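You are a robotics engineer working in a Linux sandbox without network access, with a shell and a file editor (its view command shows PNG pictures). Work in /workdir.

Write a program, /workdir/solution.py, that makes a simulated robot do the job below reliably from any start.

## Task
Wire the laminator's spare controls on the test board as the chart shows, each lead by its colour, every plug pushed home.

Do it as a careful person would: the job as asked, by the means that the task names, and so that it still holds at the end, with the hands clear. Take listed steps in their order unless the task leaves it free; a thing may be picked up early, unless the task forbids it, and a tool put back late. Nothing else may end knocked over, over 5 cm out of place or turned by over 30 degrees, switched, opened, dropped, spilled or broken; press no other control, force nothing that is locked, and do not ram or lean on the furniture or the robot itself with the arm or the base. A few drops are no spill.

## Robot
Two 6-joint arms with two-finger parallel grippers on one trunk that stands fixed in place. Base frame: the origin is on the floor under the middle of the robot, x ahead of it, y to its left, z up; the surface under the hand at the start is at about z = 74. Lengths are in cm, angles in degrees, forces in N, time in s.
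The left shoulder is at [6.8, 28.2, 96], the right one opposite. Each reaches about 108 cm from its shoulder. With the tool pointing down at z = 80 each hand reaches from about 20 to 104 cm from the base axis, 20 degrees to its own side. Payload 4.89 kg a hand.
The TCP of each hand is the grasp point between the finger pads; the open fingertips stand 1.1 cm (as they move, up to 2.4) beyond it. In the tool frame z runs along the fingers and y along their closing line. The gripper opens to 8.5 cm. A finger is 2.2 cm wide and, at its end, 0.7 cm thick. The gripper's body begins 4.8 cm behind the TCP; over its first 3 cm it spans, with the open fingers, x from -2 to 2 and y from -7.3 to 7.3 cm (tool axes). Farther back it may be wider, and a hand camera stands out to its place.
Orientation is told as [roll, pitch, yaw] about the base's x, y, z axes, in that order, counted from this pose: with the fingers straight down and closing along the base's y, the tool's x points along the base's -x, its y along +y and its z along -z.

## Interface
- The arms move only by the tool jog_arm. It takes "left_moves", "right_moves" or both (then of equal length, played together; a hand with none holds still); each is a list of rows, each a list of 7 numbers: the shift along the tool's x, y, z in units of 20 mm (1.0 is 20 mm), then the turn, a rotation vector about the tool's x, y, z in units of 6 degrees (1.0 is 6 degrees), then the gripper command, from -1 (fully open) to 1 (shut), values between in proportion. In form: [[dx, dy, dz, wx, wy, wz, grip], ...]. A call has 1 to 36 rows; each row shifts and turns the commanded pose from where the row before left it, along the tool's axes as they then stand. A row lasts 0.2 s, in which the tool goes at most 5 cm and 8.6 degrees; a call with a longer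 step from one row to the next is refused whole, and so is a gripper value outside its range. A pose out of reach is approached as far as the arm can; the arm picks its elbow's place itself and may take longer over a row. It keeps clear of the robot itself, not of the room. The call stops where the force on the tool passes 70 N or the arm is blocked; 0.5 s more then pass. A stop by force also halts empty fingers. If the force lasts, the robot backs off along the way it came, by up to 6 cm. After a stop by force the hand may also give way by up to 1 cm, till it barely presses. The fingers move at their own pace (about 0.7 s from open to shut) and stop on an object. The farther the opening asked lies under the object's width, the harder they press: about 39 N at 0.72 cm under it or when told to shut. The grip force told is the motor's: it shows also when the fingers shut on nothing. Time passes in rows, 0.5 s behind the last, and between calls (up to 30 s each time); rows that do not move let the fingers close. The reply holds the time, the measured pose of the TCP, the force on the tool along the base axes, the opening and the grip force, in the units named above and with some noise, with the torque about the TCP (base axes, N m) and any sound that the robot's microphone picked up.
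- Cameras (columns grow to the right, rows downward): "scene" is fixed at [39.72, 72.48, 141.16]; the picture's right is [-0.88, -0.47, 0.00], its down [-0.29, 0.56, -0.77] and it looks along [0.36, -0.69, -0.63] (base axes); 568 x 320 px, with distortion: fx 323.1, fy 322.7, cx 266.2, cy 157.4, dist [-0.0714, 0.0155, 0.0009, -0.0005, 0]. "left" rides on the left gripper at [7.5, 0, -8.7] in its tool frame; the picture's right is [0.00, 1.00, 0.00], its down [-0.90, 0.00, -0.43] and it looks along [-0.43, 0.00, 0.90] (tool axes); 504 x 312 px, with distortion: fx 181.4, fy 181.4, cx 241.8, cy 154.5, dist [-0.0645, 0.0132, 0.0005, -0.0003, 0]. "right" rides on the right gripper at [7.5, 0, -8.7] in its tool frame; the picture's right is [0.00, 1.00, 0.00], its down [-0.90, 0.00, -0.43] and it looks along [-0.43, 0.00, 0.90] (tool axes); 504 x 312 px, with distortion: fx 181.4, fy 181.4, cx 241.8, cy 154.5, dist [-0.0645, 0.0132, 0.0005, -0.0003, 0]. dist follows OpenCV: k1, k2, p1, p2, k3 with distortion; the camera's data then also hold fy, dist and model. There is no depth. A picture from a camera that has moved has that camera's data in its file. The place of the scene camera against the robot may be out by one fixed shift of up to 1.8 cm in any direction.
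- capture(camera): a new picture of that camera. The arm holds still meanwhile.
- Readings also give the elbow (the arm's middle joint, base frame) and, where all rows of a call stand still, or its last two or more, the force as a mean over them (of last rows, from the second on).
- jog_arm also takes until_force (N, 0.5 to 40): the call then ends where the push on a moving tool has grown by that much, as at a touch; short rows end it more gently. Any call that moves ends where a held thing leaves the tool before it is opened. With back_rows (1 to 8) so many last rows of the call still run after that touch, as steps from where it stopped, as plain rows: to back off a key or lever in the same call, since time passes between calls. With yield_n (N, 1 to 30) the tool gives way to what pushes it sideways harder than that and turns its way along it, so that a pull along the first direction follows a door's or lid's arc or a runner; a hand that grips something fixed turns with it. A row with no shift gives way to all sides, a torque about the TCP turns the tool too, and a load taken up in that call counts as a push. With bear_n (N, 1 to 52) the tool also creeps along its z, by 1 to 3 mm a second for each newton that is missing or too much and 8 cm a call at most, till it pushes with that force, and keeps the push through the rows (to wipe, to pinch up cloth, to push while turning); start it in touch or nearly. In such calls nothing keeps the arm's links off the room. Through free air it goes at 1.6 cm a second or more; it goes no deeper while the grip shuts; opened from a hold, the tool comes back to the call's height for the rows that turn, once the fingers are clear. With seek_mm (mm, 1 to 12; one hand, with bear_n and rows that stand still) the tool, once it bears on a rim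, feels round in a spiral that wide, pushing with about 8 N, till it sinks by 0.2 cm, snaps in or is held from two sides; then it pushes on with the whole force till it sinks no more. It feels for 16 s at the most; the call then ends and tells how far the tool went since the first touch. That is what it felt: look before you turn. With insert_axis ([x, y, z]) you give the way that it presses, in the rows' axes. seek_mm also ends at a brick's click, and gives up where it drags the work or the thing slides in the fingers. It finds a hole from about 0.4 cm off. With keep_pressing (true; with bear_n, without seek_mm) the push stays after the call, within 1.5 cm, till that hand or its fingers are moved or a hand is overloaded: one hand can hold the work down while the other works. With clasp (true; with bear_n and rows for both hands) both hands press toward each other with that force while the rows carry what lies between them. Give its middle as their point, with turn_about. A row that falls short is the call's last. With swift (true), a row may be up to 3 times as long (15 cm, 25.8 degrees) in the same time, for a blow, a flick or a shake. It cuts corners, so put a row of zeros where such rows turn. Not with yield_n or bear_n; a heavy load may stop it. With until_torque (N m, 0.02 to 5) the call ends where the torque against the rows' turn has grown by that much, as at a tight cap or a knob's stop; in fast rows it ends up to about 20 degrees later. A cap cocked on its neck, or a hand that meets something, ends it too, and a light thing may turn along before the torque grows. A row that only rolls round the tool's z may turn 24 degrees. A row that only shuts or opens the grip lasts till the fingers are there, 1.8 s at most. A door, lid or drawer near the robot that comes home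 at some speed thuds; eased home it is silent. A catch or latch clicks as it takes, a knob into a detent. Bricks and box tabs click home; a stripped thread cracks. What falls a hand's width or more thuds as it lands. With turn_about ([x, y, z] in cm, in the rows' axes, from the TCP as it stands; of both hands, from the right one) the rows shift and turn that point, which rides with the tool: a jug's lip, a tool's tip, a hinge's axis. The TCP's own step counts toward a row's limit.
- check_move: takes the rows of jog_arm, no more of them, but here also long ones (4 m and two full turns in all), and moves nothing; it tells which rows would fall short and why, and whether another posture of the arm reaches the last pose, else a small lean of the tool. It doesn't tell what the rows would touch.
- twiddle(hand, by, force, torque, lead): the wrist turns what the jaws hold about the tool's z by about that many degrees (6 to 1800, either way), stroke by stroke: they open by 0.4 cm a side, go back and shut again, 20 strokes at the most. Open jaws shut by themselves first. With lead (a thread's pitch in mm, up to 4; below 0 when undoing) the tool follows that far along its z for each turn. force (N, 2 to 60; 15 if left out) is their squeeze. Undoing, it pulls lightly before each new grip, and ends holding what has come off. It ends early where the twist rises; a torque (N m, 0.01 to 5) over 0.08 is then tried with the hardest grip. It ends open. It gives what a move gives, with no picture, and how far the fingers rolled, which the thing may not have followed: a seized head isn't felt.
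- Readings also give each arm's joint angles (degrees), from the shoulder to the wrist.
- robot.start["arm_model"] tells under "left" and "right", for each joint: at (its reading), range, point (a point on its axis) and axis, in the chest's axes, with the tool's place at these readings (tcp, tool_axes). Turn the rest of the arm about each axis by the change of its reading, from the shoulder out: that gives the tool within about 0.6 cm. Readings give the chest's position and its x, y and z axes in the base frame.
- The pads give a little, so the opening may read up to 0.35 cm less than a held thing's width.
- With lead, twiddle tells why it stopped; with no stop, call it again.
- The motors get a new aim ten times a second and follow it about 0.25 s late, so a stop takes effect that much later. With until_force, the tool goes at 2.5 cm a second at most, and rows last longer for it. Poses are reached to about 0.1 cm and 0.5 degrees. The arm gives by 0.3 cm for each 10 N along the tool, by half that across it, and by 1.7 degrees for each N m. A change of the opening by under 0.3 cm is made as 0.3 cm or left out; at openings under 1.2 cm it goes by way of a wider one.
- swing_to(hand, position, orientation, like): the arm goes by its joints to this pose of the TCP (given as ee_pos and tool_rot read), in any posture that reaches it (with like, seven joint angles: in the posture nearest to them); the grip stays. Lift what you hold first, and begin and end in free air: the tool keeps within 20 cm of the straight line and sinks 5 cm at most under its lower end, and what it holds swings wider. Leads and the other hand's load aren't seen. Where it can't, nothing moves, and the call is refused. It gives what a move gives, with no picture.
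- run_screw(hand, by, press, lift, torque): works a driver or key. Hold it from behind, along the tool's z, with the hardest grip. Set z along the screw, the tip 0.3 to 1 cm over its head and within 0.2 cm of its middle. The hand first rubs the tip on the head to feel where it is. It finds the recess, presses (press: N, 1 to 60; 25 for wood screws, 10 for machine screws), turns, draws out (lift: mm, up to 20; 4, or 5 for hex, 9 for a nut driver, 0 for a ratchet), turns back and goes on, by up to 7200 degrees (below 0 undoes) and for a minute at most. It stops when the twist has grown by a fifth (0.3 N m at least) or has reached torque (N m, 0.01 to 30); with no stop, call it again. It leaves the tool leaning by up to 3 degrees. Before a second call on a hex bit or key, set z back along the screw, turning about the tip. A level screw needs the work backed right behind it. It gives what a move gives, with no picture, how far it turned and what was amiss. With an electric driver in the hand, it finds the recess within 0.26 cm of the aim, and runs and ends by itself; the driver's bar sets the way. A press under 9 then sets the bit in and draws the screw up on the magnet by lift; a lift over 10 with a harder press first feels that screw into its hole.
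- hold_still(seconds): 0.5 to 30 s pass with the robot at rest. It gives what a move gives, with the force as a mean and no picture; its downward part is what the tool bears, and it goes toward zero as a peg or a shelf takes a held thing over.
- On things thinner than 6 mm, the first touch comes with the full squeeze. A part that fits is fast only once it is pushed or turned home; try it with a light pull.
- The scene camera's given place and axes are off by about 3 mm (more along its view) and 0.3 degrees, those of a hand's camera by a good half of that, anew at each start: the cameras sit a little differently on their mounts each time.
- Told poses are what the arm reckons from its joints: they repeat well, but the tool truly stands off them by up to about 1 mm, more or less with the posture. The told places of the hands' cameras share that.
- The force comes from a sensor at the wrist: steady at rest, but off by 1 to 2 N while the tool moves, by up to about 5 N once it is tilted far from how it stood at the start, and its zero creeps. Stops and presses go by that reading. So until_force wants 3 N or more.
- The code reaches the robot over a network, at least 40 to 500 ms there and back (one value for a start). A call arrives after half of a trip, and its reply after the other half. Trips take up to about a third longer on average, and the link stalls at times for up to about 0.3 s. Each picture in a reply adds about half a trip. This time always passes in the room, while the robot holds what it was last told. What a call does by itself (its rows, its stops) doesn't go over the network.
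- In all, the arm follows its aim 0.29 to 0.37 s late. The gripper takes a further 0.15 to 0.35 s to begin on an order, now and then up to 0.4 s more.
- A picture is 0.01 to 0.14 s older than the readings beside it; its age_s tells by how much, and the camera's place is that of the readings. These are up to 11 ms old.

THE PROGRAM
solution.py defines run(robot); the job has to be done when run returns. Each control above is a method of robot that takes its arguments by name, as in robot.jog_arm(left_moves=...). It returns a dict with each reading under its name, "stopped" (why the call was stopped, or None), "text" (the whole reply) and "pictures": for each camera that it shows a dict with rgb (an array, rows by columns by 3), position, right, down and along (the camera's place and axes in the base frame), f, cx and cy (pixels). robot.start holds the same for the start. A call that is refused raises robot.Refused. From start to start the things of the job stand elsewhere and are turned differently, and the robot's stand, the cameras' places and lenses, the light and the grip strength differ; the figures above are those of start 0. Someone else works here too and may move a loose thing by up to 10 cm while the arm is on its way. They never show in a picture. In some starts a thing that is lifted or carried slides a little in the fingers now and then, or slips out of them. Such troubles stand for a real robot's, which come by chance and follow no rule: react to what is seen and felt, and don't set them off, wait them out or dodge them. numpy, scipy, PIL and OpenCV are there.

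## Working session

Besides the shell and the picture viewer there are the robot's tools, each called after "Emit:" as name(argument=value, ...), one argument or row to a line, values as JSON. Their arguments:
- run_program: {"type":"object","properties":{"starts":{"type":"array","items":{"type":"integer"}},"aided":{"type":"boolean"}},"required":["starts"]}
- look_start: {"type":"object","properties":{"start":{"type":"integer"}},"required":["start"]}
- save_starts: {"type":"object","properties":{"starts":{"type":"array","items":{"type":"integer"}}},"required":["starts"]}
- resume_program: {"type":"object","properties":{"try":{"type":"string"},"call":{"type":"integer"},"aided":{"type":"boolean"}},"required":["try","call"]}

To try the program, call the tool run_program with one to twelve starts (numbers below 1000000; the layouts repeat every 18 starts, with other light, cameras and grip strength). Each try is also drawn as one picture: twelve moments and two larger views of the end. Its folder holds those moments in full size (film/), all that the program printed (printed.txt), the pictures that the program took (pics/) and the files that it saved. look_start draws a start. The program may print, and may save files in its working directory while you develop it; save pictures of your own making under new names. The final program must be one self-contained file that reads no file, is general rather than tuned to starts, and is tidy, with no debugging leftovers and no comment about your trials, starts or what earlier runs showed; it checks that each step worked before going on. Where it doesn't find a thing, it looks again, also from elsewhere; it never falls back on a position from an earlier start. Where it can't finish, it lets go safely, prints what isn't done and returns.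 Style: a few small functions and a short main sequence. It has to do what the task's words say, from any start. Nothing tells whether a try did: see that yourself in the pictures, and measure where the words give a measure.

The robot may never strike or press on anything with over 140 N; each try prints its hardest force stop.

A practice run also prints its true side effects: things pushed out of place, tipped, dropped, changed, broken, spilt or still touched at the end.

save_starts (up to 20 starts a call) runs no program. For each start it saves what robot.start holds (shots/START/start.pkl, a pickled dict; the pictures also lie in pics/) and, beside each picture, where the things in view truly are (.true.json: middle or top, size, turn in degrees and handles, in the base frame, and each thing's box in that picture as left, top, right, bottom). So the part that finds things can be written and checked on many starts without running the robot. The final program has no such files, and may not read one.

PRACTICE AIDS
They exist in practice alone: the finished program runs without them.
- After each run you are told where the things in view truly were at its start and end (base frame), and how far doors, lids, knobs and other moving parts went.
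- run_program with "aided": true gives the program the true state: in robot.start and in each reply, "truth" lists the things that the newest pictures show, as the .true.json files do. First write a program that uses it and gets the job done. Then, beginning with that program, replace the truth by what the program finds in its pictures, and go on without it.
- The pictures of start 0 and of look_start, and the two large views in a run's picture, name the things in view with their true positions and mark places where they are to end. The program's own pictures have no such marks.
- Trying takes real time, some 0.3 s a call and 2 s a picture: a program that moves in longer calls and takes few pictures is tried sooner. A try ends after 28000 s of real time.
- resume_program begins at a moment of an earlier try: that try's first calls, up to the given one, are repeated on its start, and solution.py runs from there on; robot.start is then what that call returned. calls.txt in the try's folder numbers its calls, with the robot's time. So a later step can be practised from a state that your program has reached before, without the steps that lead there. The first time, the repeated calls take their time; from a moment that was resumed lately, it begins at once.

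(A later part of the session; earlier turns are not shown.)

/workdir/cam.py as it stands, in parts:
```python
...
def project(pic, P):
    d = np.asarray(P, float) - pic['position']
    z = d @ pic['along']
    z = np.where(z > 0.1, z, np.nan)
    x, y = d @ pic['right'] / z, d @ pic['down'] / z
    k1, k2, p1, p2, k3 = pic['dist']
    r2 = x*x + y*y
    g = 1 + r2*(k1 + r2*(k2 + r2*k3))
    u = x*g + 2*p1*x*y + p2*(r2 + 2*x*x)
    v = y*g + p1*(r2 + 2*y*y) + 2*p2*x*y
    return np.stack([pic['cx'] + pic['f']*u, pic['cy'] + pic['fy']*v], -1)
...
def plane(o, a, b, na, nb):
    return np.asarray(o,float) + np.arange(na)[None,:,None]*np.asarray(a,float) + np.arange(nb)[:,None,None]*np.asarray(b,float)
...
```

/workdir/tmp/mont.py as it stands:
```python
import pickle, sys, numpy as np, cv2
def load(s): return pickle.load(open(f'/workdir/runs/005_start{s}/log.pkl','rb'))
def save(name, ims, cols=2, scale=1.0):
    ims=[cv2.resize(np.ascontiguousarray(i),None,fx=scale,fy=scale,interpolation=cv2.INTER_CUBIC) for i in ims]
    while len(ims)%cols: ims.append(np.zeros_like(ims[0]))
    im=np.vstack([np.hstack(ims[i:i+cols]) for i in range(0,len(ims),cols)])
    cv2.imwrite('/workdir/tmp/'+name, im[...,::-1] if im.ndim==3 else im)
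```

View /workdir/tmp/a.png

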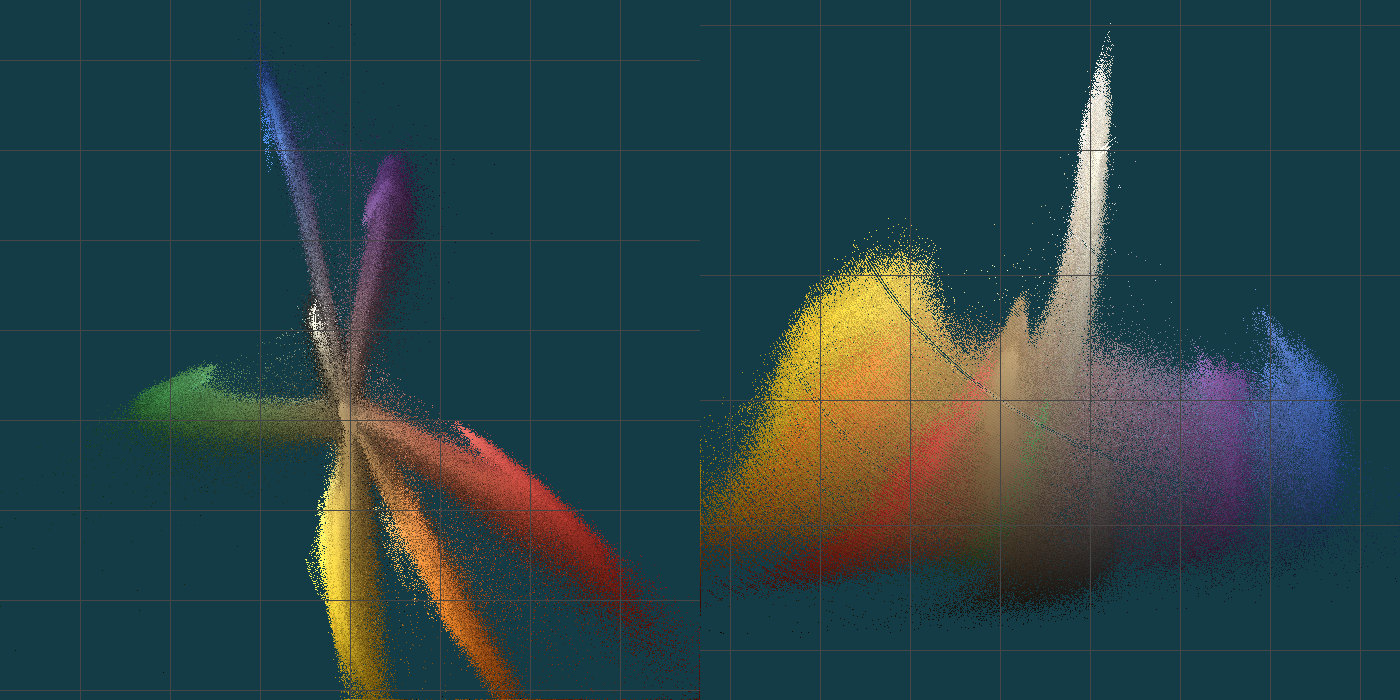

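View /workdir/tmp/b.png

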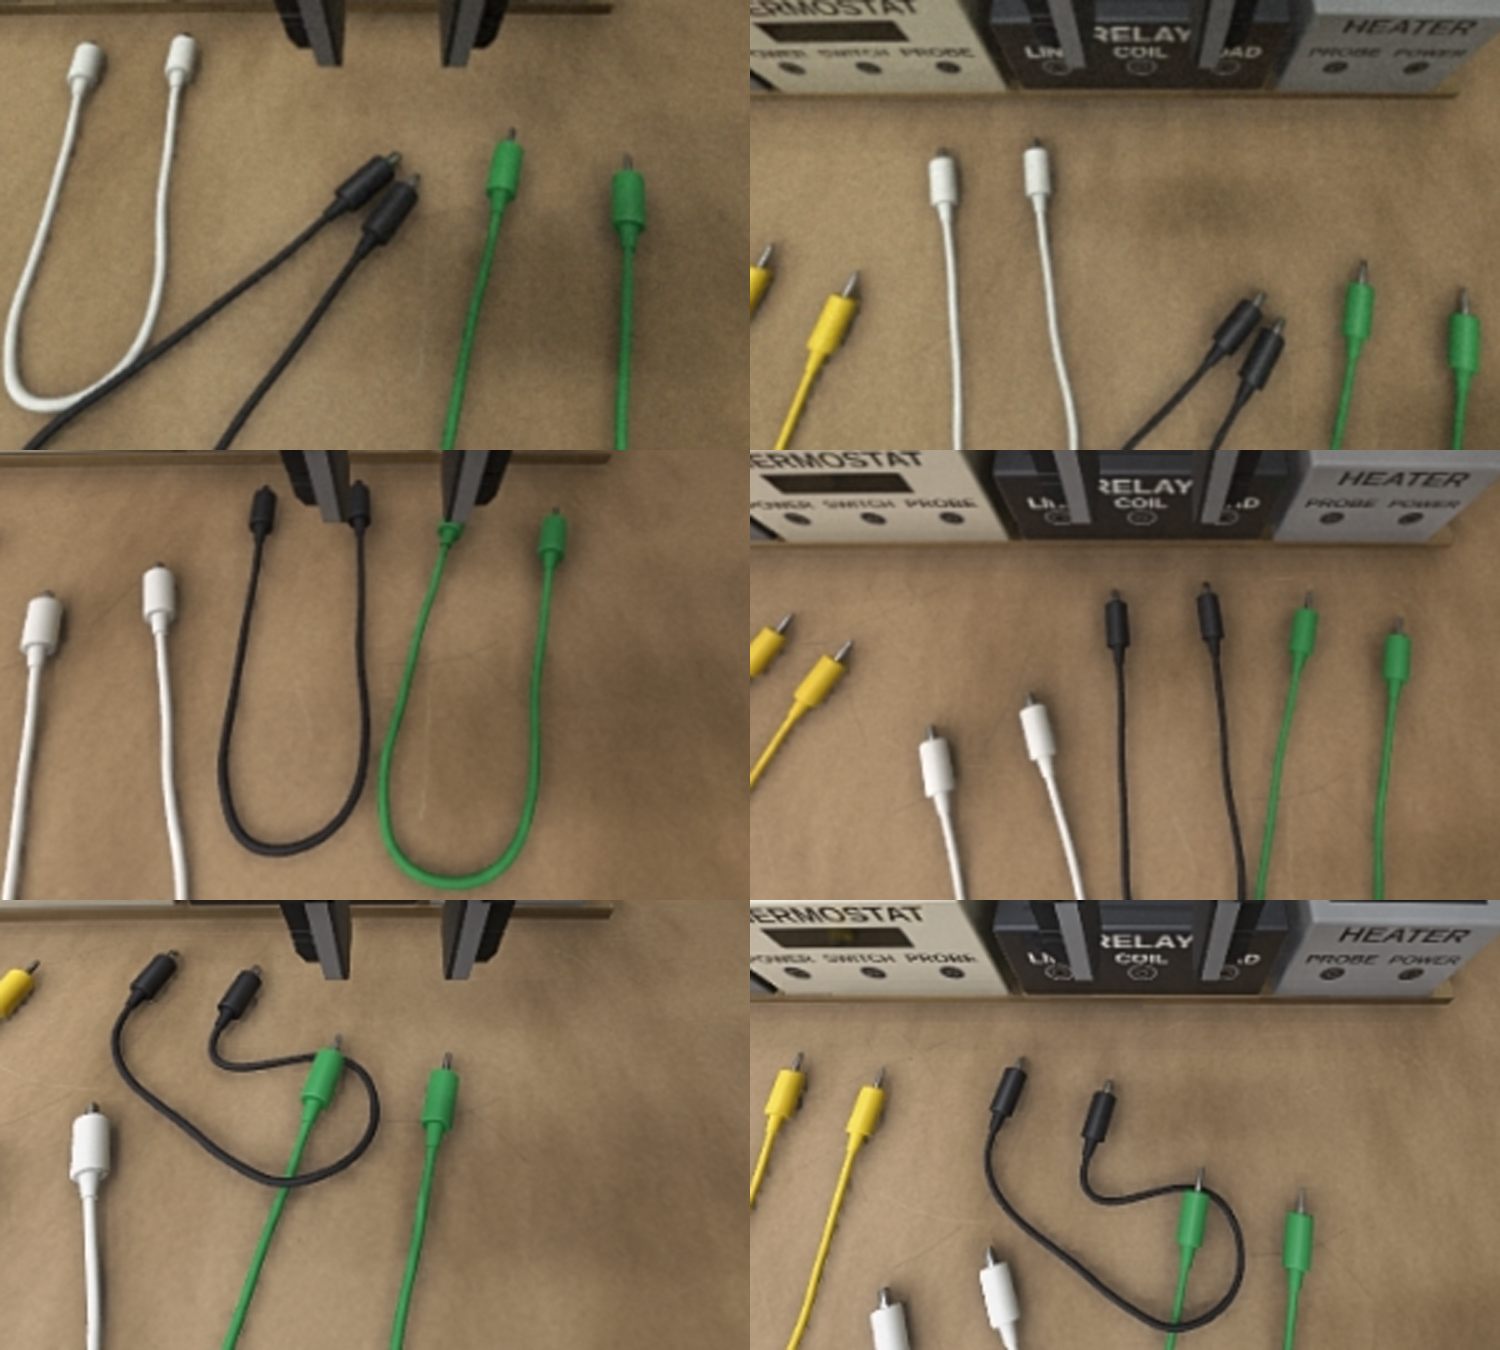

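```bash
cd /workdir; cat > see.py <<'E'
import cv2
import numpy as np
from scipy.ndimage import map_coordinates
from scipy.optimize import least_squares, minimize
from scipy.spatial.transform import Rotation

TABLE = 74.0
RADIUS, HALF = 0.7, 1.3          # a plug's body: its radius and half its length
LYING = TABLE + RADIUS           # height of a lying plug's axis
SOCKET_Z = TABLE + 4.0
# The sockets along the board, from left to right, counted from its middle.
SOCKETS = np.array([41.7, 35.3, 30.5, 25.7, 19.35, 13.0, 8.2, 3.4,
                    -3.05, -7.9, -12.7, -19.1, -23.9, -28.7, -35.1, -39.9]) - 0.9
COLOURS = ['blue', 'purple', 'red', 'orange', 'yellow', 'green', 'white', 'black']
# Hue, its tolerance and the saturation of the coloured leads, relative to the table's colour.
HUES = {'blue': (104, 12, 0.34), 'purple': (80, 13, 0.24), 'red': (-26, 19, 0.21),
        'orange': (-61, 16, 0.20), 'yellow': (-93, 17, 0.20), 'green': (177, 30, 0.18)}
UP = np.array([0.0, 0.0, 1.0])


def ramp(value, zero, one):
    return np.clip((value - zero) / (one - zero), 0, 1)


def heading(yaw, pitch=0.0):
    yaw, pitch = np.radians([yaw, pitch])
    return np.array([np.cos(yaw) * np.cos(pitch), np.sin(yaw) * np.cos(pitch), np.sin(pitch)])


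class View:
    """A hand camera's picture, split into how much of each pixel each lead covers."""

    def __init__(self, picture, front=85.0):
        self.pic = picture
        self.eye = np.asarray(picture['position'], float)
        self.axes = np.array([picture['right'], picture['down'], picture['along']], float)
        self.lens = np.array([[picture['f'], 0, picture['cx']], [0, picture['fy'], picture['cy']], [0, 0, 1]])
        self.rgb = picture['rgb'].astype(np.float32) + 1
        row, col = np.indices(self.rgb.shape[:2]).astype(np.float32)
        self.unhidden = row < picture['cy'] + 10 + 0.75 * np.maximum(0, abs(col - picture['cx']) - 37)
        flat = cv2.undistortPoints(np.dstack([col, row]).reshape(-1, 1, 2), self.lens, np.asarray(picture['dist'], float))
        rays = np.dstack([flat.reshape(*row.shape, 2), np.ones_like(row)]) @ self.axes
        ground = self.eye + rays * ((TABLE - self.eye[2]) / np.minimum(rays[..., 2:], -1e-3))
        self.split(self.unhidden & (ground[..., 0] < front))

    def split(self, region):
        warm = region & (self.rgb[..., 0] > 1.3 * self.rgb[..., 2])
        q = self.rgb / np.median(self.rgb[warm if warm.any() else region], axis=0)
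        r, g, b = np.moveaxis(q / q.sum(2, keepdims=True), 2, 0)
        tint = (r - g) / 2 ** 0.5 + 1j * (2 * b - r - g) / 6 ** 0.5
        light = q.mean(2)
        bare = (region & (abs(tint) < 0.04) & (light > 0.55) & (light < 1.5)).astype(np.float32)
        bare = cv2.morphologyEx(bare, cv2.MORPH_OPEN, np.ones((3, 3)))
        light = light * (cv2.GaussianBlur(bare, (0, 0), 12) + 1e-3) / (cv2.GaussianBlur(bare * light, (0, 0), 12) + 1e-3)
        self.seen = (region & (cv2.morphologyEx(bare, cv2.MORPH_CLOSE, np.ones((41, 41))) > 0)).astype(np.float32)
        self.cover = {}
        for colour, (hue, spread, full) in HUES.items():
            off = abs(np.angle(tint * np.exp(-1j * np.radians(hue)), deg=True))
            self.cover[colour] = ramp(abs(tint), 0.2 * full, 0.8 * full) * ramp(off, spread + 3, spread - 3)
        grey = ramp(abs(tint - (-0.03 + 0.08j)), 0.12, 0.08)
        self.cover['blue'] *= ramp(abs(tint), 0.12, 0.17)
        self.cover['white'] = ramp(light, 1.12, 1.55) * grey
        self.cover['black'] = ramp(light, 0.72, 0.48) * ramp(abs(cv2.blur(tint.real, (3, 3)) + 1j * cv2.blur(tint.imag, (3, 3)) - (-0.03 + 0.09j)), 0.10, 0.06)
        self.cover = {colour: (cover * self.seen).astype(np.float32) for colour, cover in self.cover.items()}
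        self.any = np.max(list(self.cover.values()), axis=0)

    def pixels(self, points):
        x, y, z = np.moveaxis((points - self.eye) @ self.axes.T, -1, 0)
        x, y = np.clip([x, y] / np.maximum(z, 0.1), -2, 2)
        k1, k2, p1, p2, k3 = self.pic['dist']
        r2 = x * x + y * y
        gain = 1 + r2 * (k1 + r2 * (k2 + r2 * k3))
        u = x * gain + 2 * p1 * x * y + p2 * (r2 + 2 * x * x)
        v = y * gain + p1 * (r2 + 2 * y * y) + 2 * p2 * x * y
        return np.array([self.lens[1, 2] + self.lens[1, 1] * v, self.lens[0, 2] + self.lens[0, 0] * u])

    def sample(self, points, *layers):
        at = self.pixels(points)
        return [map_coordinates(layer, at, order=1) for layer in layers]

    def evidence(self, points, colour):
        """The colour's cover at the points, and how far it counts: another lead may hide it."""
        cover, anything, seen = self.sample(points, self.cover[colour], self.any, self.seen)
        return cover, seen * (1 - 0.8 * (anything - cover))


def outline(along, across, slant=0.0):
    """The silhouette of a plug's body and sleeve, with the round ends seen at a slant."""
    bulge = slant * np.sqrt(np.maximum(0, RADIUS ** 2 - across ** 2))
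    body = np.maximum(abs(across) - RADIUS, (abs(along) - HALF - bulge) / np.hypot(1, slant))
    sleeve = np.maximum(abs(across) - np.interp(along, [-2.6, -2.4, -HALF], [0.2, 0.3, 0.4]), along)
    return ramp(np.minimum(body, sleeve), 0.1, -0.1)


def mismatch(pose, views, colour):
    """Pixel by pixel, how the pictures differ from a plug at pose = (x, y, z, yaw, pitch)."""
    along, across = np.meshgrid(np.arange(-3.0, 2.41, 0.1), np.arange(-1.1, 1.11, 0.1))
    axis, errors, weights = heading(*pose[3:]), [], []
    for view in views:
        sight = (pose[:3] - view.eye) / np.linalg.norm(pose[:3] - view.eye)
        side = np.cross(axis, sight)
        sine = np.linalg.norm(side)
        cover, weight = view.evidence(pose[:3] + along[..., None] * axis + across[..., None] * side / sine, colour)
        errors.append(cover - outline(along, across, abs(axis @ sight) / sine))
        weights.append(weight)
    return np.ravel(errors), np.ravel(weights)


def fit_plug(pose, views, colour):
    """The plug's pose that best explains the pictures, and the mean error that is left."""
    def residuals(p):
        return np.r_[mismatch(p, views, colour)[0] * weights, 2 * (p[2] - LYING), 0.05 * p[4]]
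    for _ in range(2):
        weights = np.sqrt(mismatch(pose, views, colour)[1])
        pose = least_squares(residuals, pose, x_scale=[1, 1, 1, 30, 30], loss='soft_l1', f_scale=0.5, max_nfev=12).x
    errors, weights = mismatch(pose, views, colour)
    return pose, (weights @ errors ** 2 + 20) / (weights.sum() + 20)


def find_plugs(views, colour, low, high, cell=0.15):
    """The lying plugs of a colour between the corners low and high, as (pose, error), the surest first."""
    x, y = np.meshgrid(np.arange(low[0], high[0], cell), np.arange(low[1], high[1], cell), indexing='ij')
    covers, weights = np.swapaxes([v.evidence(np.dstack([x, y, np.full_like(x, LYING)]), colour) for v in views], 0, 1)
    plan = ((covers * weights).sum(0) / (weights.sum(0) + 0.05)).astype(np.float32)
    dx, dy = np.mgrid[-24:25, -24:25] * cell
    yaws, scores = np.arange(-180, 180, 10), []
    for yaw in yaws:
        c, s, _ = heading(yaw)
        along, across = dx * c + dy * s, dy * c - dx * s
        kernel = (2 * outline(along, across) - 1) * ((abs(across) < 1.15) & (abs(along + 0.4) < 3.0))
        scores.append(cv2.filter2D(plan, -1, (kernel / kernel[kernel > 0].sum()).astype(np.float32), borderType=cv2.BORDER_CONSTANT))
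    best, turn, plugs = np.max(scores, axis=0), np.argmax(scores, axis=0), []
    for _ in range(4):
        at = np.unravel_index(best.argmax(), best.shape)
        if best[at] < 0.25:
            break
        pose, error = fit_plug(np.array([x[at], y[at], LYING, yaws[turn[at]], 0]), views, colour)
        if all(np.linalg.norm(pose[:3] - other[:3]) > 1.2 for other, *_ in plugs):
            plugs.append((pose, error, best[at]))
        best[np.hypot(x - x[at], y - y[at]) < 1.3] = 0
    return sorted(plugs, key=lambda plug: plug[1])
E
cd tmp; cat > t1.py <<'E'
import sys,time; sys.path.insert(0,'/workdir')
from mont import *; from see import *
np.set_printoptions(precision=2,suppress=True,linewidth=200)
PAL=dict(blue=(40,90,255),purple=(170,40,230),red=(255,30,30),orange=(255,140,0),yellow=(255,255,0),green=(0,220,0),white=(255,255,255),black=(0,255,255))
def paint(v):
    im=v.seen[...,None]*np.array([45,45,45.])
    for c in COLOURS: im=im+v.cover[c][...,None]*np.array(PAL[c])
    return np.clip(im,0,255).astype(np.uint8)[::-1,::-1]
if __name__=='__main__':
    t=time.time()
    save('a.png',[paint(View(load(s)[i][2])) for s,i in ((5,0),(5,3),(12,8),(12,13),(10,4),(10,9),(1,2),(15,7))],2,1.5)
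    print(time.time()-t)
E
python t1.py
```

```text
0.6672050952911377
```

View /workdir/tmp/a.png

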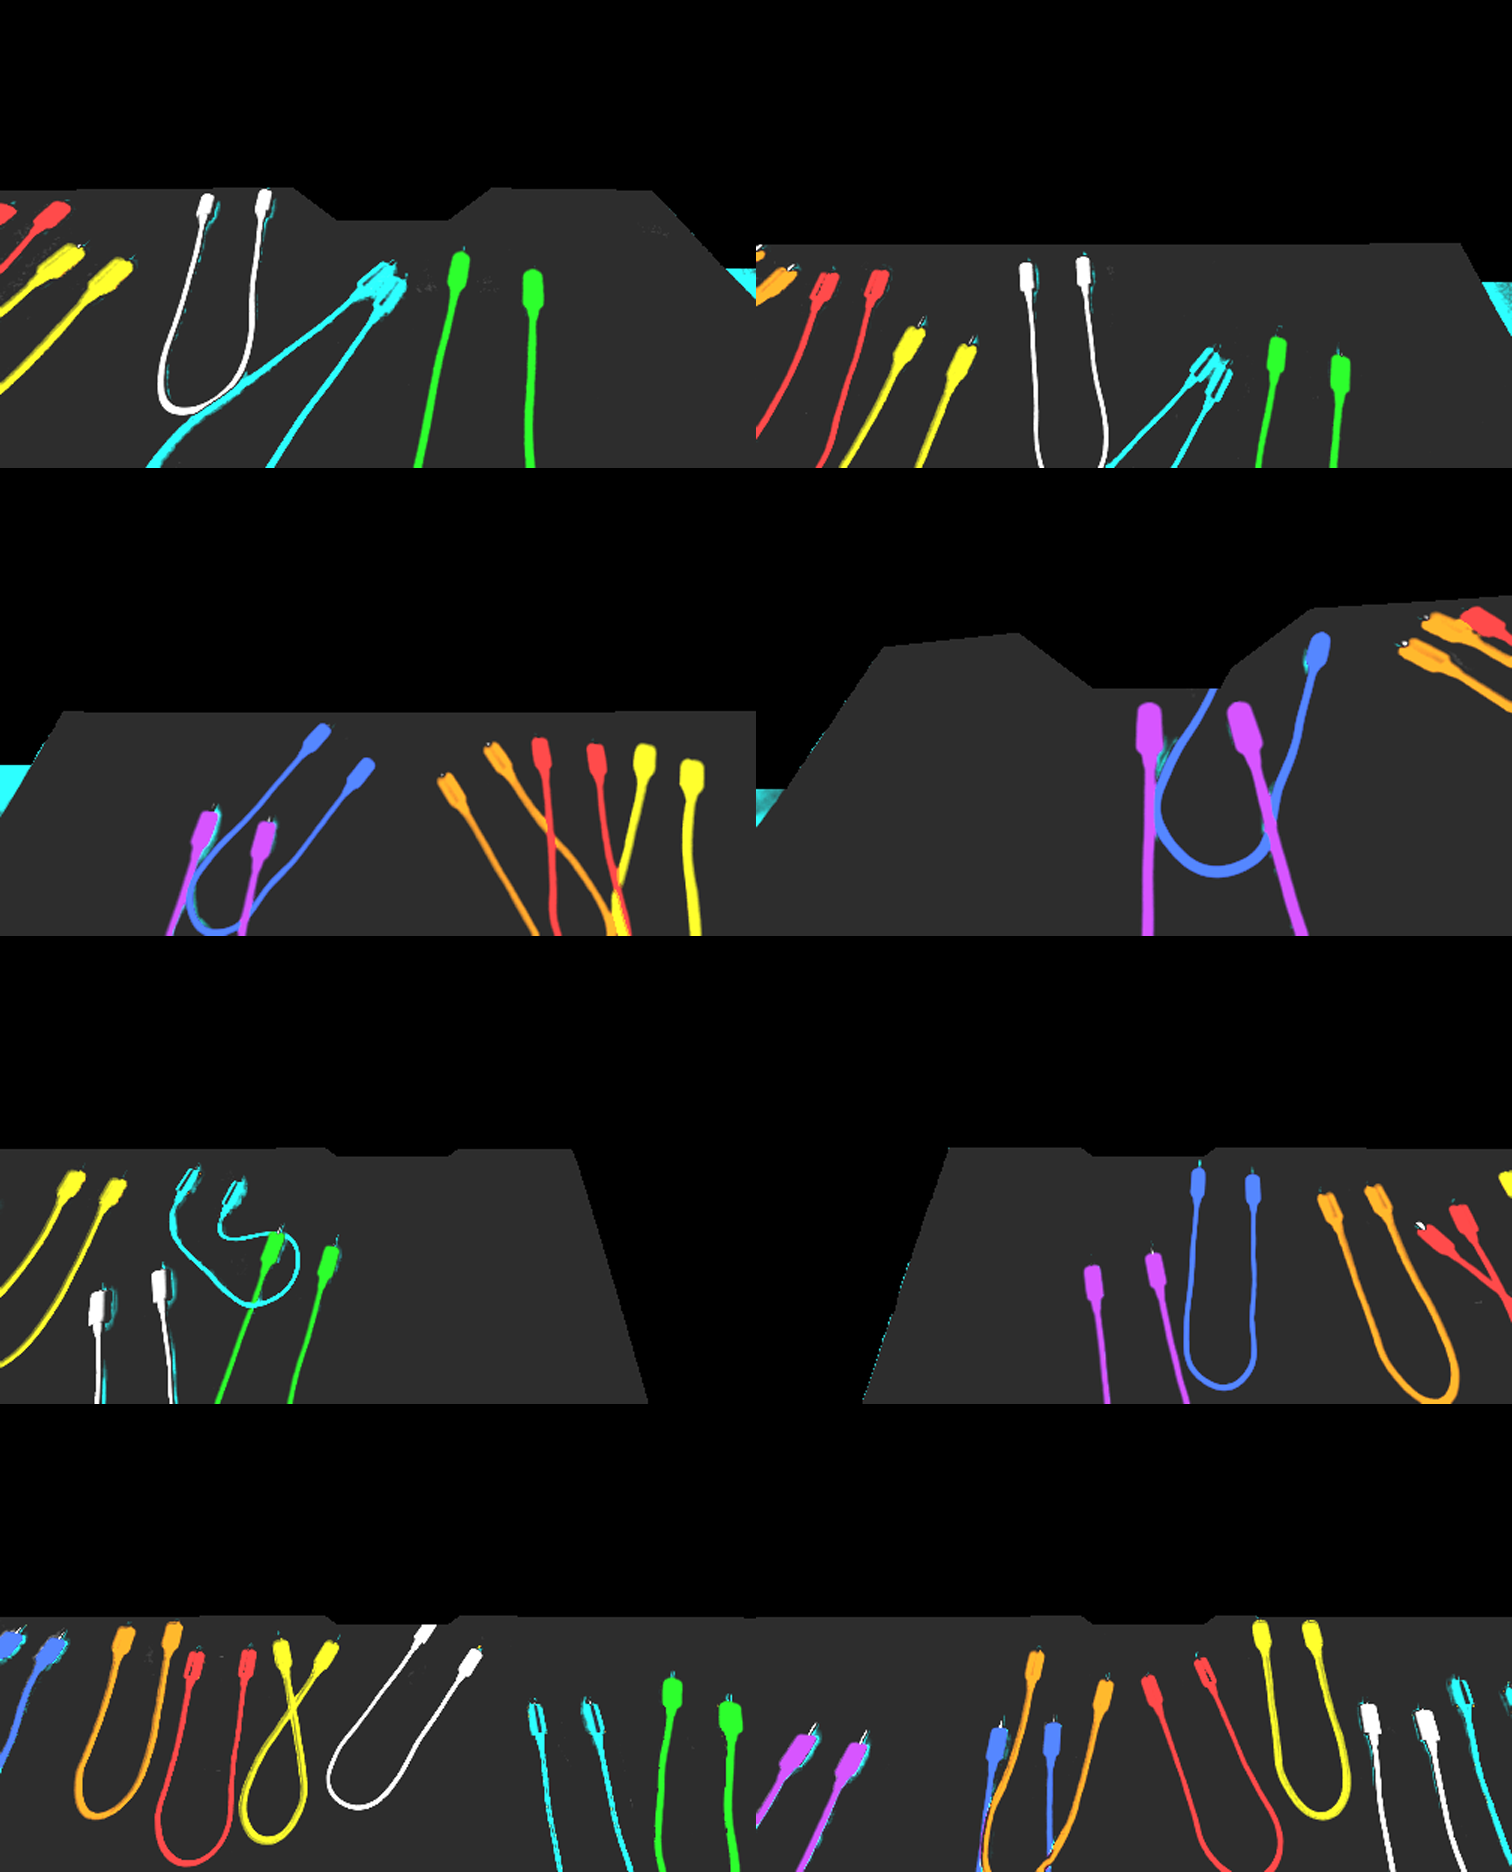

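```bash
cd /workdir; python - <<'E'
s=open('see.py').read()
a=s.index("    def split(self"); b=s.index("    def pixels(")
s=s[:a]+'''    def split(self, region):
        warm = region & (self.rgb[..., 0] > 1.3 * self.rgb[..., 2])
        ratio = self.rgb / np.median(self.rgb[warm if warm.any() else self.unhidden], axis=0)
        r, g, b = np.moveaxis(ratio / ratio.sum(2, keepdims=True), 2, 0)
        tint = (r - g) / 2 ** 0.5 + 1j * (2 * b - r - g) / 6 ** 0.5
        light = ratio.mean(2)
        bare = cv2.erode(np.float32(region & (abs(tint) < 0.04) & (light > 0.55) & (light < 1.5)), np.ones((3, 3)))
        ratio *= ((cv2.GaussianBlur(bare, (0, 0), 12) + 1e-3) / (cv2.GaussianBlur(bare * light, (0, 0), 12) + 1e-3))[..., None]
        light, warmth = ratio.mean(2), (ratio[..., 0] - 0.63 * ratio[..., 2]) / 0.37
        self.seen = np.zeros_like(bare)
        if bare.any():
            self.seen = cv2.fillConvexPoly(self.seen, cv2.convexHull(cv2.findNonZero(bare)), 1) * region
        self.cover = {}
        for colour, (hue, spread, full) in HUES.items():
            off = abs(np.angle(tint * np.exp(-1j * np.radians(hue)), deg=True))
            self.cover[colour] = ramp(abs(tint), 0.2 * full, 0.8 * full) * ramp(off, spread + 3, spread - 3)
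        grey = ramp(abs(tint - (-0.03 + 0.08j)), 0.11, 0.07)
        self.cover['blue'] *= ramp(abs(tint), 0.12, 0.17)
        self.cover['white'] = grey * ramp(light, 1.05, 1.5)
        self.cover['black'] = grey * ramp(light, 1.0, 0.85) * ramp(warmth, 0.6, 0.2)
        self.cover = {colour: np.float32(cover * self.seen) for colour, cover in self.cover.items()}
        self.any = np.max(list(self.cover.values()), axis=0)

'''+s[b:]
s=s.replace("'red': (-26, 19, 0.21)","'red': (-20, 25, 0.19)")
open('see.py','w').write(s)
E
cd tmp; python t1.py; cat > t2.py <<'E'
import sys,time; sys.path.insert(0,'/workdir')
from mont import *; from see import *
np.set_printoptions(precision=2,suppress=True,linewidth=200)
E=[];good=[];bad=[]
t0=time.time()
for s in (0,1,2,5,9,10,12,14,15):
    l=load(s)
    truth={(t['name'],tuple(t['centre'])):t for i in range(10) for t in l[i][3]}.values()
    for idx,cols in (((7,8,9),('blue','purple','red','orange')),((2,3,4),('white','yellow','green','black'))):
        views=[View(l[i][2]) for i in idx]
        for c in cols:
            ps=find_plugs(views,c,(60,-58),(85,60))
            good+=[(p[1],p[2],s,c) for p in ps[:2]]; bad+=[(p[1],p[2],s,c) for p in ps[2:]]
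            if len(ps)<2: print('few',s,c)
            for p,e,sc in ps[:2]:
                ts=[t for t in truth if t['name']==c+' plug' and np.linalg.norm(np.array(t['centre'])-p[:3])<1.5]
                if ts:
                    t=min(ts,key=lambda t:np.linalg.norm(np.array(t['centre'])-p[:3])); u=heading(t['yaw']+90)
                    d=p[:3]-np.array(t['centre'])-u*(-0.15 if c in('blue','purple','yellow','green') else 0.1)
                    E.append([d@u,d@np.cross(UP,u),d[2],(p[3]-t['yaw']-90+180)%360-180,p[4],e])
                    if abs(E[-1][3])>5 or abs(p[4])>5 or np.abs(d).max()>.35: print(s,c,np.array(E[-1]),t['centre'])
                elif c in('black','green'): print('   ',s,c,p,round(e,3))
E=np.array(E); print(len(E),E.mean(0),E.std(0)); print(time.time()-t0)
print(np.round([g[:2] for g in sorted(good)[-8:]],3).T,[g[2:] for g in sorted(good)[-8:]]); print(np.round([g[:2] for g in sorted(bad)[:8]],3).T,len(bad))
E
python t2.py
```

```text
0.5556273460388184
    0 green [ 71.02 -37.38  74.68  -5.99   0.12] 0.011
    0 green [ 70.49 -42.93  74.69  -6.09  -0.07] 0.013
    0 black [ 78.72 -29.37  74.55 -10.8   -0.03] 0.032
    0 black [ 79.71 -23.84  74.55 -10.44   0.01] 0.035
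    1 green [ 75.87 -38.3   74.58 -26.69   0.29] 0.012
    1 green [ 73.38 -43.3   74.6  -27.05  -0.01] 0.012
    1 black [ 73.62 -29.14  74.37  -0.06   0.4 ] 0.047
    1 black [ 73.68 -23.56  74.32  -0.14   0.38] 0.054
    2 green [ 79.29 -36.11  74.34  23.33  -0.05] 0.015
    2 green [ 81.54 -41.27  74.31  22.96  -0.05] 0.016
    2 black [ 72.2  -26.9   74.28 -11.21   0.09] 0.036
    2 black [ 73.25 -21.43  74.31 -11.87   0.14] 0.036
5 purple [-0.23  0.09  0.43  1.02  0.17  0.01] [79.9, 45.6, 74.7]
5 purple [-0.15  0.04  0.4   0.62  0.15  0.01] [80.6, 40.1, 74.7]
    5 green [ 74.15 -35.22  74.69 -17.76   0.22] 0.012
    5 green [ 72.49 -40.55  74.7  -17.76   0.15] 0.012
    5 black [ 73.5  -28.83  74.65 -43.78   0.25] 0.087
    5 black [ 72.1  -30.02  74.62 -35.21   0.45] 0.105
9 red [-0.28 -0.39  0.18 -0.91 -0.19  0.01] [76.7, 3.8, 74.7]
9 red [-0.27 -0.37  0.15 -0.5   0.05  0.01] [79.5, 8.7, 74.7]
9 orange [-0.61 -0.04  0.15  0.29 -0.19  0.03] [74.2, 18.8, 74.7]
9 orange [-0.61  0.    0.16  0.5  -0.16  0.04] [76.8, 15.9, 74.7]
    9 green [ 80.64 -40.1   74.78 -11.34   0.08] 0.013
    9 green [ 81.73 -34.6   74.79 -11.18   0.05] 0.016
    9 black [ 73.73 -29.13  74.72  10.22  -0.03] 0.026
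    9 black [ 72.71 -23.65  74.7    9.94   0.07] 0.029
10 red [  0.09   0.19   0.04 179.94   0.06   0.02] [76.6, 5.8, 74.7]
10 red [  0.32   0.06  -0.15 178.1    0.61   0.03] [74.6, 9.9, 74.8]
10 white [-0.05 -0.05 -0.5   0.86  0.68  0.04] [70.3, -16.7, 74.7]
10 white [ 0.03 -0.08 -0.42  1.24  0.54  0.06] [68.2, -11.5, 74.7]
    10 green [ 72.83 -32.13  74.05 -12.2    0.02] 0.011
    10 green [ 74.06 -26.67  74.07 -11.9    0.13] 0.015
    10 black [ 79.51 -21.51  73.96 -14.77  -0.13] 0.025
    10 black [ 80.9  -16.08  74.   -14.71   0.28] 0.034
12 blue [-0.37 -0.2   0.39  0.21  0.1   0.01] [79.0, 26.8, 74.7]
12 blue [-0.37 -0.24  0.42  0.84  0.16  0.02] [82.4, 31.3, 74.7]
12 purple [-0.43 -0.05  0.51 -0.24 -0.35  0.02] [73.3, 35.0, 74.7]
12 purple [-0.4  -0.06  0.44  1.06 -0.14  0.02] [74.0, 40.4, 74.7]
12 red [-0.46 -0.04  0.32 -0.24  0.01  0.01] [79.9, 4.2, 74.7]
12 red [-0.4   0.02  0.39  2.05 -0.02  0.02] [80.5, 9.7, 74.7]
12 orange [-0.47  0.24  0.36 -0.29  0.19  0.03] [77.3, 18.7, 74.7]
12 orange [-0.49  0.26  0.37 -0.62  0.26  0.04] [80.2, 14.0, 74.7]
12 white [ 0.24 -0.14 -0.38  1.1   0.62  0.03] [75.4, -18.1, 74.7]
    12 green [ 79.76 -38.87  74.1  -17.09   0.28] 0.013
    12 green [ 81.42 -33.5   74.13 -17.11  -0.06] 0.014
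    12 black [ 82.06 -22.37  74.05   4.79  -0.54] 0.028
    12 black [ 82.52 -27.99  74.07   1.46  -0.02] 0.031
14 white [-0.39 -0.08  0.35  0.74  0.34  0.02] [74.0, -19.3, 74.7]
14 white [-0.4  -0.06  0.35  0.87  0.48  0.03] [76.0, -14.1, 74.7]
    14 green [ 81.23 -42.35  74.85   6.76   0.53] 0.013
    14 green [ 80.52 -36.8   74.85   7.07   0.31] 0.013
    14 black [ 77.99 -24.02  74.7   16.8   -0.17] 0.03
    14 black [ 79.62 -29.41  74.7   16.53   0.11] 0.031
15 white [ 0.03  0.11 -0.06  5.09  0.07  0.06] [73.4, -11.2, 74.7]
    15 green [ 70.4  -38.39  74.42  33.2    0.02] 0.013
    15 green [ 67.35 -33.74  74.42  33.41   0.25] 0.014
    15 black [ 75.97 -22.01  74.22  -9.81   0.02] 0.04
    15 black [ 74.98 -27.54  74.27 -10.03   0.3 ] 0.041
90 [-0.15  0.01  0.05  4.13  0.16  0.02] [ 0.17  0.14  0.22 26.39  0.25  0.01]
47.237913608551025
[[0.05 0.05 0.06 0.06 0.06 0.06 0.09 0.1 ]
 [0.8  0.66 0.76 0.67 0.75 0.53 0.55 0.52]] [(2, 'white'), (1, 'black'), (15, 'white'), (10, 'white'), (2, 'white'), (14, 'orange'), (5, 'black'), (5, 'black')]
[[0.13 0.14 0.15 0.15 0.15 0.17 0.18 0.18]
 [0.46 0.51 0.45 0.43 0.39 0.37 0.31 0.38]] 81
```

View /workdir/tmp/a.png

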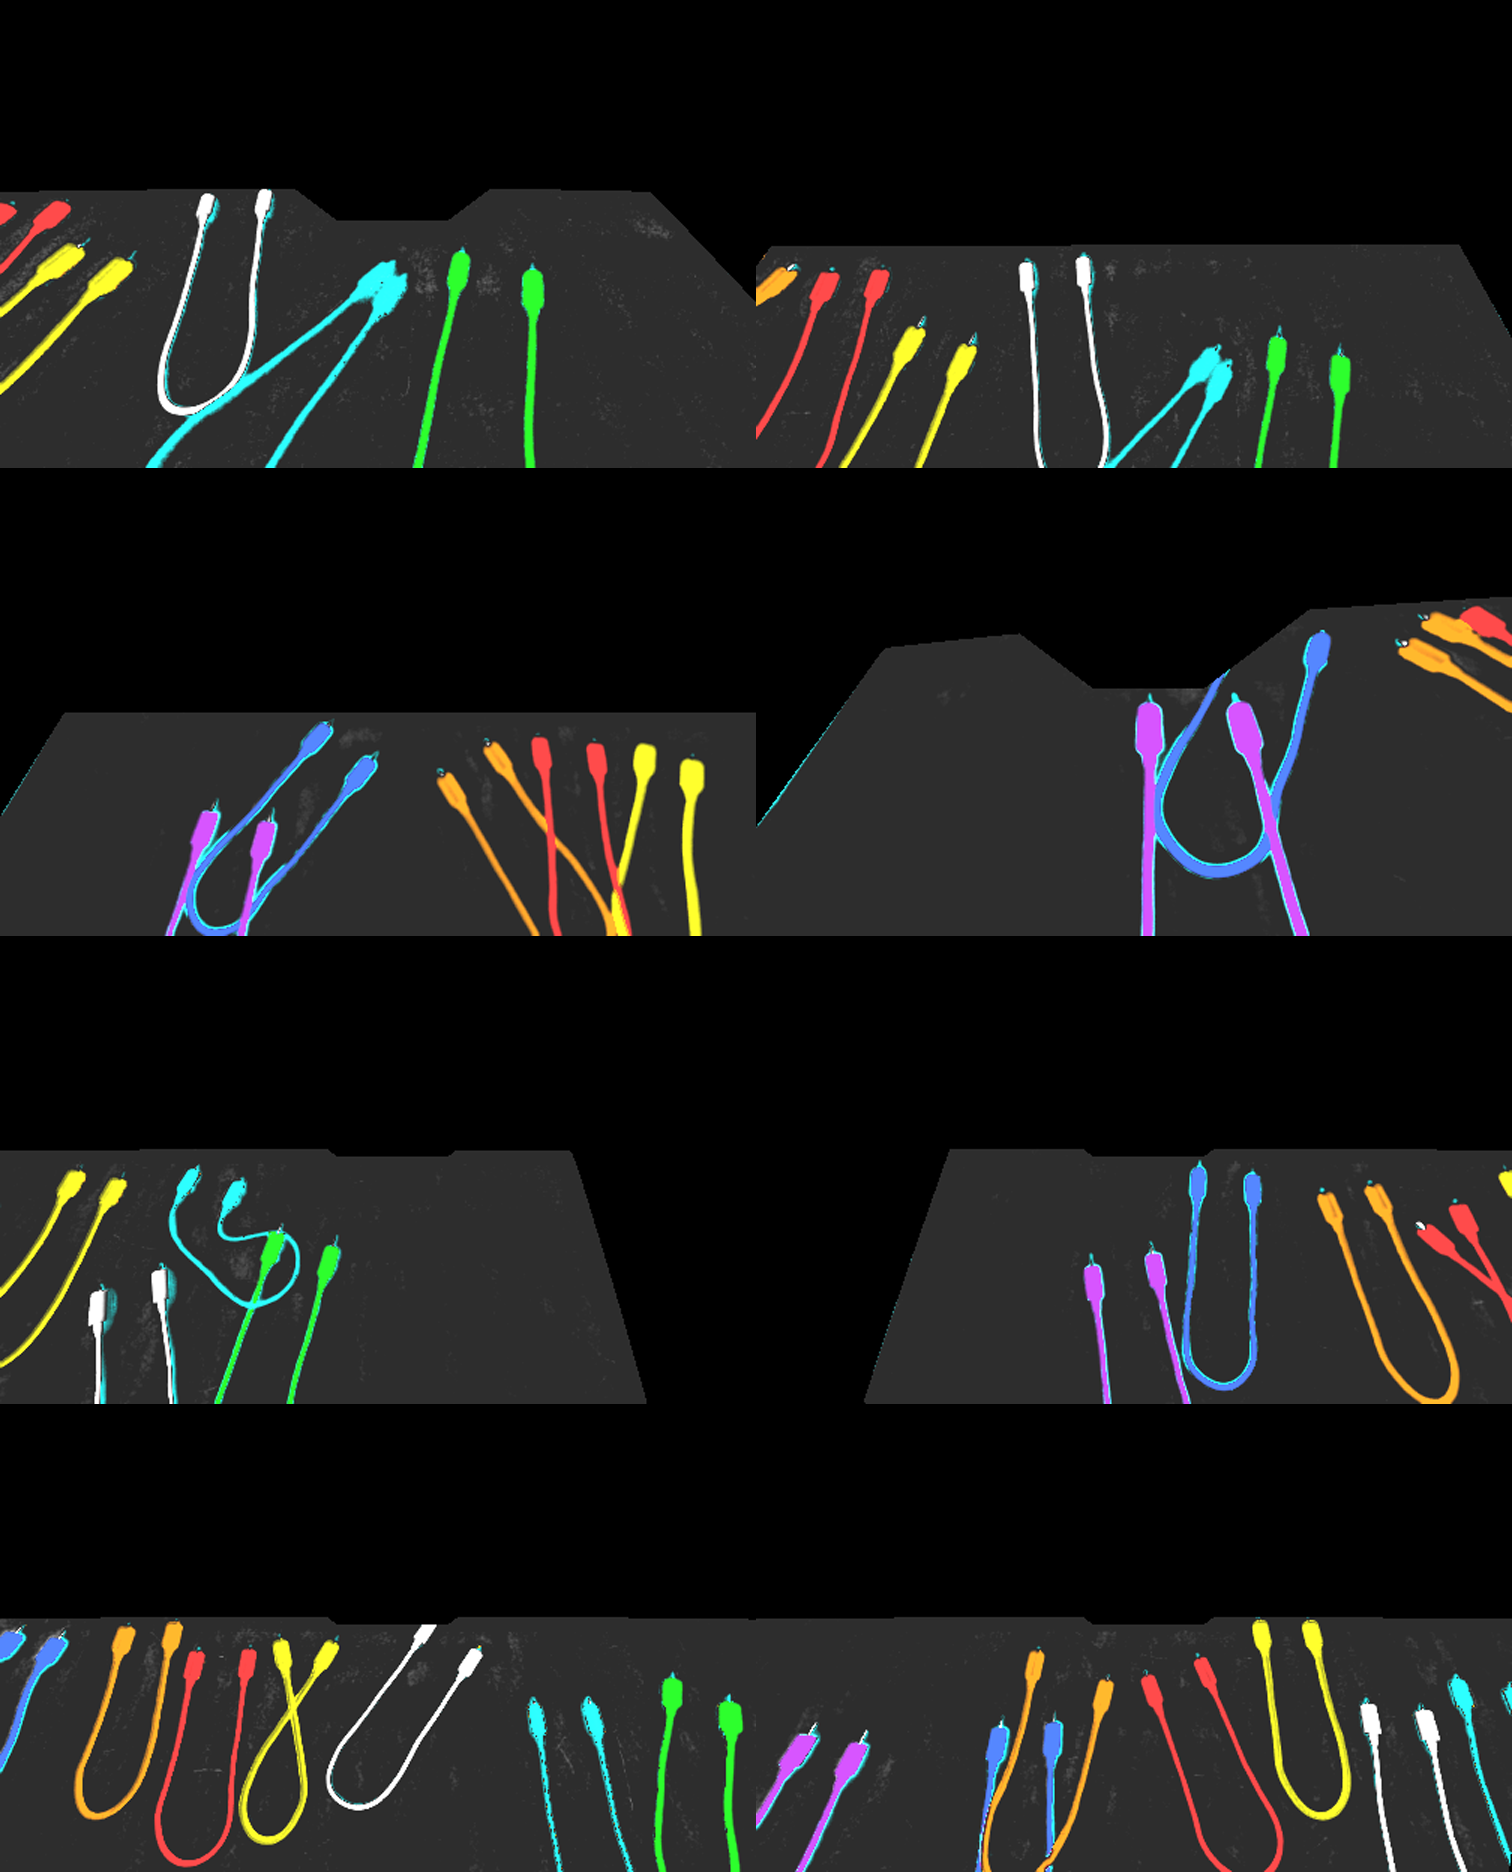

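```bash
cd /workdir/tmp; cat > t3.py <<'E'
import sys,time; sys.path.insert(0,'/workdir')
from mont import *; from see import *
np.set_printoptions(precision=2,suppress=True,linewidth=200)
for s in (0,1,2,5,9,10,12,14,15):
    l=load(s)
    t=max([t for t in l[13][3] if t['name']=='purple plug'],key=lambda t:t['centre'][1])
    u=heading(t['yaw']+90); c=np.array(t['centre'])-0.15*u
    out=[]
    for idx in ((7,8,9),(12,13)):
        p,e=fit_plug(np.r_[c,t['yaw']+90,0],[View(l[i][2]) for i in idx],'purple')
        d=p[:3]-c; out+=[d@u,d@np.cross(UP,u),d[2],p[3]-t['yaw']-90,p[4]]
    print(s,np.array(out[:5]),np.array(out[5:]),l[13][2]['f'],l[13][2]['fy'],l[13][2]['cx'],l[13][2]['cy'],l[13][2]['dist'][:2],l[2][2]['f'], l[7][2]['position'])
E
python t3.py; cat /workdir/shots/12/pics/*left.json
```

```text
0 [-0.23  0.   -0.03  0.17  0.04] [-0.13  0.1   0.07 -0.69 -0.34] 181.4 181.4 241.8 154.5 [-0.06  0.01] 181.4 [ 69.39  10.03 100.39]
1 [-0.08  0.08 -0.16  0.3  -0.03] [-0.13  0.09 -0.09 -0.32  0.09] 181.4 181.4 241.8 154.5 [-0.06  0.01] 181.4 [ 69.46  10.04 100.35]
2 [-0.11  0.06  0.24  0.76  0.56] [-0.09  0.09  0.31  0.17 -0.28] 181.4 181.4 241.8 154.5 [-0.06  0.01] 181.4 [ 69.47  10.08 100.36]
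5 [-0.23  0.08  0.44  0.58  0.27] [-0.17  0.06  0.25 -0.23 -0.28] 181.4 181.4 241.8 154.5 [-0.06  0.01] 181.4 [ 69.47  10.09 100.42]
9 [-0.3  -0.16  0.03  0.96 -0.09] [-0.31 -0.18  0.14  0.04 -0.03] 181.4 181.4 241.8 154.5 [-0.06  0.01] 181.4 [ 69.44  10.07 100.36]
10 [0.07 0.06 0.08 0.22 0.01] [-0.19 -0.02  0.21 -0.76  0.  ] 181.4 181.4 241.8 154.5 [-0.06  0.01] 181.4 [ 69.43  10.06 100.38]
12 [-0.41 -0.06  0.45  0.74  0.21] [-0.46  0.02  0.4   0.02 -0.07] 181.4 181.4 241.8 154.5 [-0.06  0.01] 181.4 [ 69.41  10.13 100.36]
14 [-0.05 -0.01 -0.11  1.16  0.12] [ 0.02 -0.03 -0.19  0.22  0.06] 181.4 181.4 241.8 154.5 [-0.06  0.01] 181.4 [ 69.45  10.07 100.35]
15 [-0.11  0.18  0.07  0.73  0.  ] [-0.1   0.22  0.02  0.21  0.07] 181.4 181.4 241.8 154.5 [-0.06  0.01] 181.4 [ 69.4   10.09 100.3 ]
{"position": [40.11, 29.55, 118.82], "right": [0.0013, 1.0, -0.0018], "down": [0.9025, -0.0003, 0.4306], "along": [0.4306, -0.0021, -0.9025], "f": 181.4, "cx": 241.8, "cy": 154.5, "fy": 181.4, "dist": [-0.0645, 0.0132, 0.0005, -0.0003, 0], "model": "radial", "age_s": 0.04}
```

```bash
cd /workdir/tmp; cat > t4.py <<'E'
import sys,time; sys.path.insert(0,'/workdir')
from mont import *; from cam import *
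l=load(0); rows=[]
ys=np.array([41.7, 35.3, 30.5, 25.7, 19.35, 13.0, 8.2, 3.4,-3.05, -7.9, -12.7, -19.1, -23.9, -28.7, -35.1, -39.9])
for i,ks in ((5,range(0,8)),(6,range(2,10)),(1,range(6,14)),(0,range(8,16)),(8,range(0,8)),(3,range(8,16))):
    rows+=[cv2.copyMakeBorder(sample(l[i][2],plane([87,ys[k]+1.5,79.5],[0,-.02,0],[0,0,-.02],151,151)),2,2,2,2,0) for k in ks]
save('a.png',rows,8,1.2)
l3=pickle.load(open('/workdir/runs/003_start0/log.pkl','rb'))
print([(t,s) for t,s,r in l3])
l=load(12)
print([(t[0],t[1]) for t in l])
save('b.png',[load(s)[i][2]['rgb'][60:260,120:370][::-1,::-1] for s in (0,12) for i in (15,-1)],2,3)
E
python t4.py
```

```text
[('look', 'left'), ('above', 'left'), ('shut', 'left'), ('lift', 'left'), ('before', 'left'), ('near', 'left'), ('seek', 'left'), ('open', 'left'), ('away', 'left'), ('look', 'left'), ('above', 'left'), ('shut', 'left'), ('lift', 'left'), ('before', 'left'), ('near', 'left'), ('seek', 'left'), ('open', 'left'), ('away', 'left'), ('look', 'left'), ('above', 'left'), ('shut', 'left'), ('lift', 'left'), ('before', 'left'), ('near', 'left'), ('seek', 'left'), ('open', 'left'), ('away', 'left'), ('look', 'left'), ('above', 'left'), ('shut', 'left'), ('lift', 'left'), ('before', 'left'), ('near', 'left'), ('seek', 'left'), ('open', 'left'), ('away', 'left')]
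[('board', 'right'), ('board', 'right'), ('survey', 'right'), ('survey', 'right'), ('survey', 'right'), ('board', 'left'), ('board', 'left'), ('survey', 'left'), ('survey', 'left'), ('survey', 'left'), ('watch', 'right'), ('x', 'left'), ('hover', 'left'), ('hover', 'left'), ('half', 'right'), ('half', 'left'), ('top', 'right'), ('top', 'left'), ('top2', 'right'), ('top2', 'left'), ('top3', 'right'), ('top3', 'left'), ('over', 'right'), ('over', 'left'), ('touch', 'right'), ('touch', 'left'), ('lay', 'right'), ('lay', 'left'), ('lay2', 'right'), ('lay2', 'left'), ('near', 'right'), ('near', 'left')]
```

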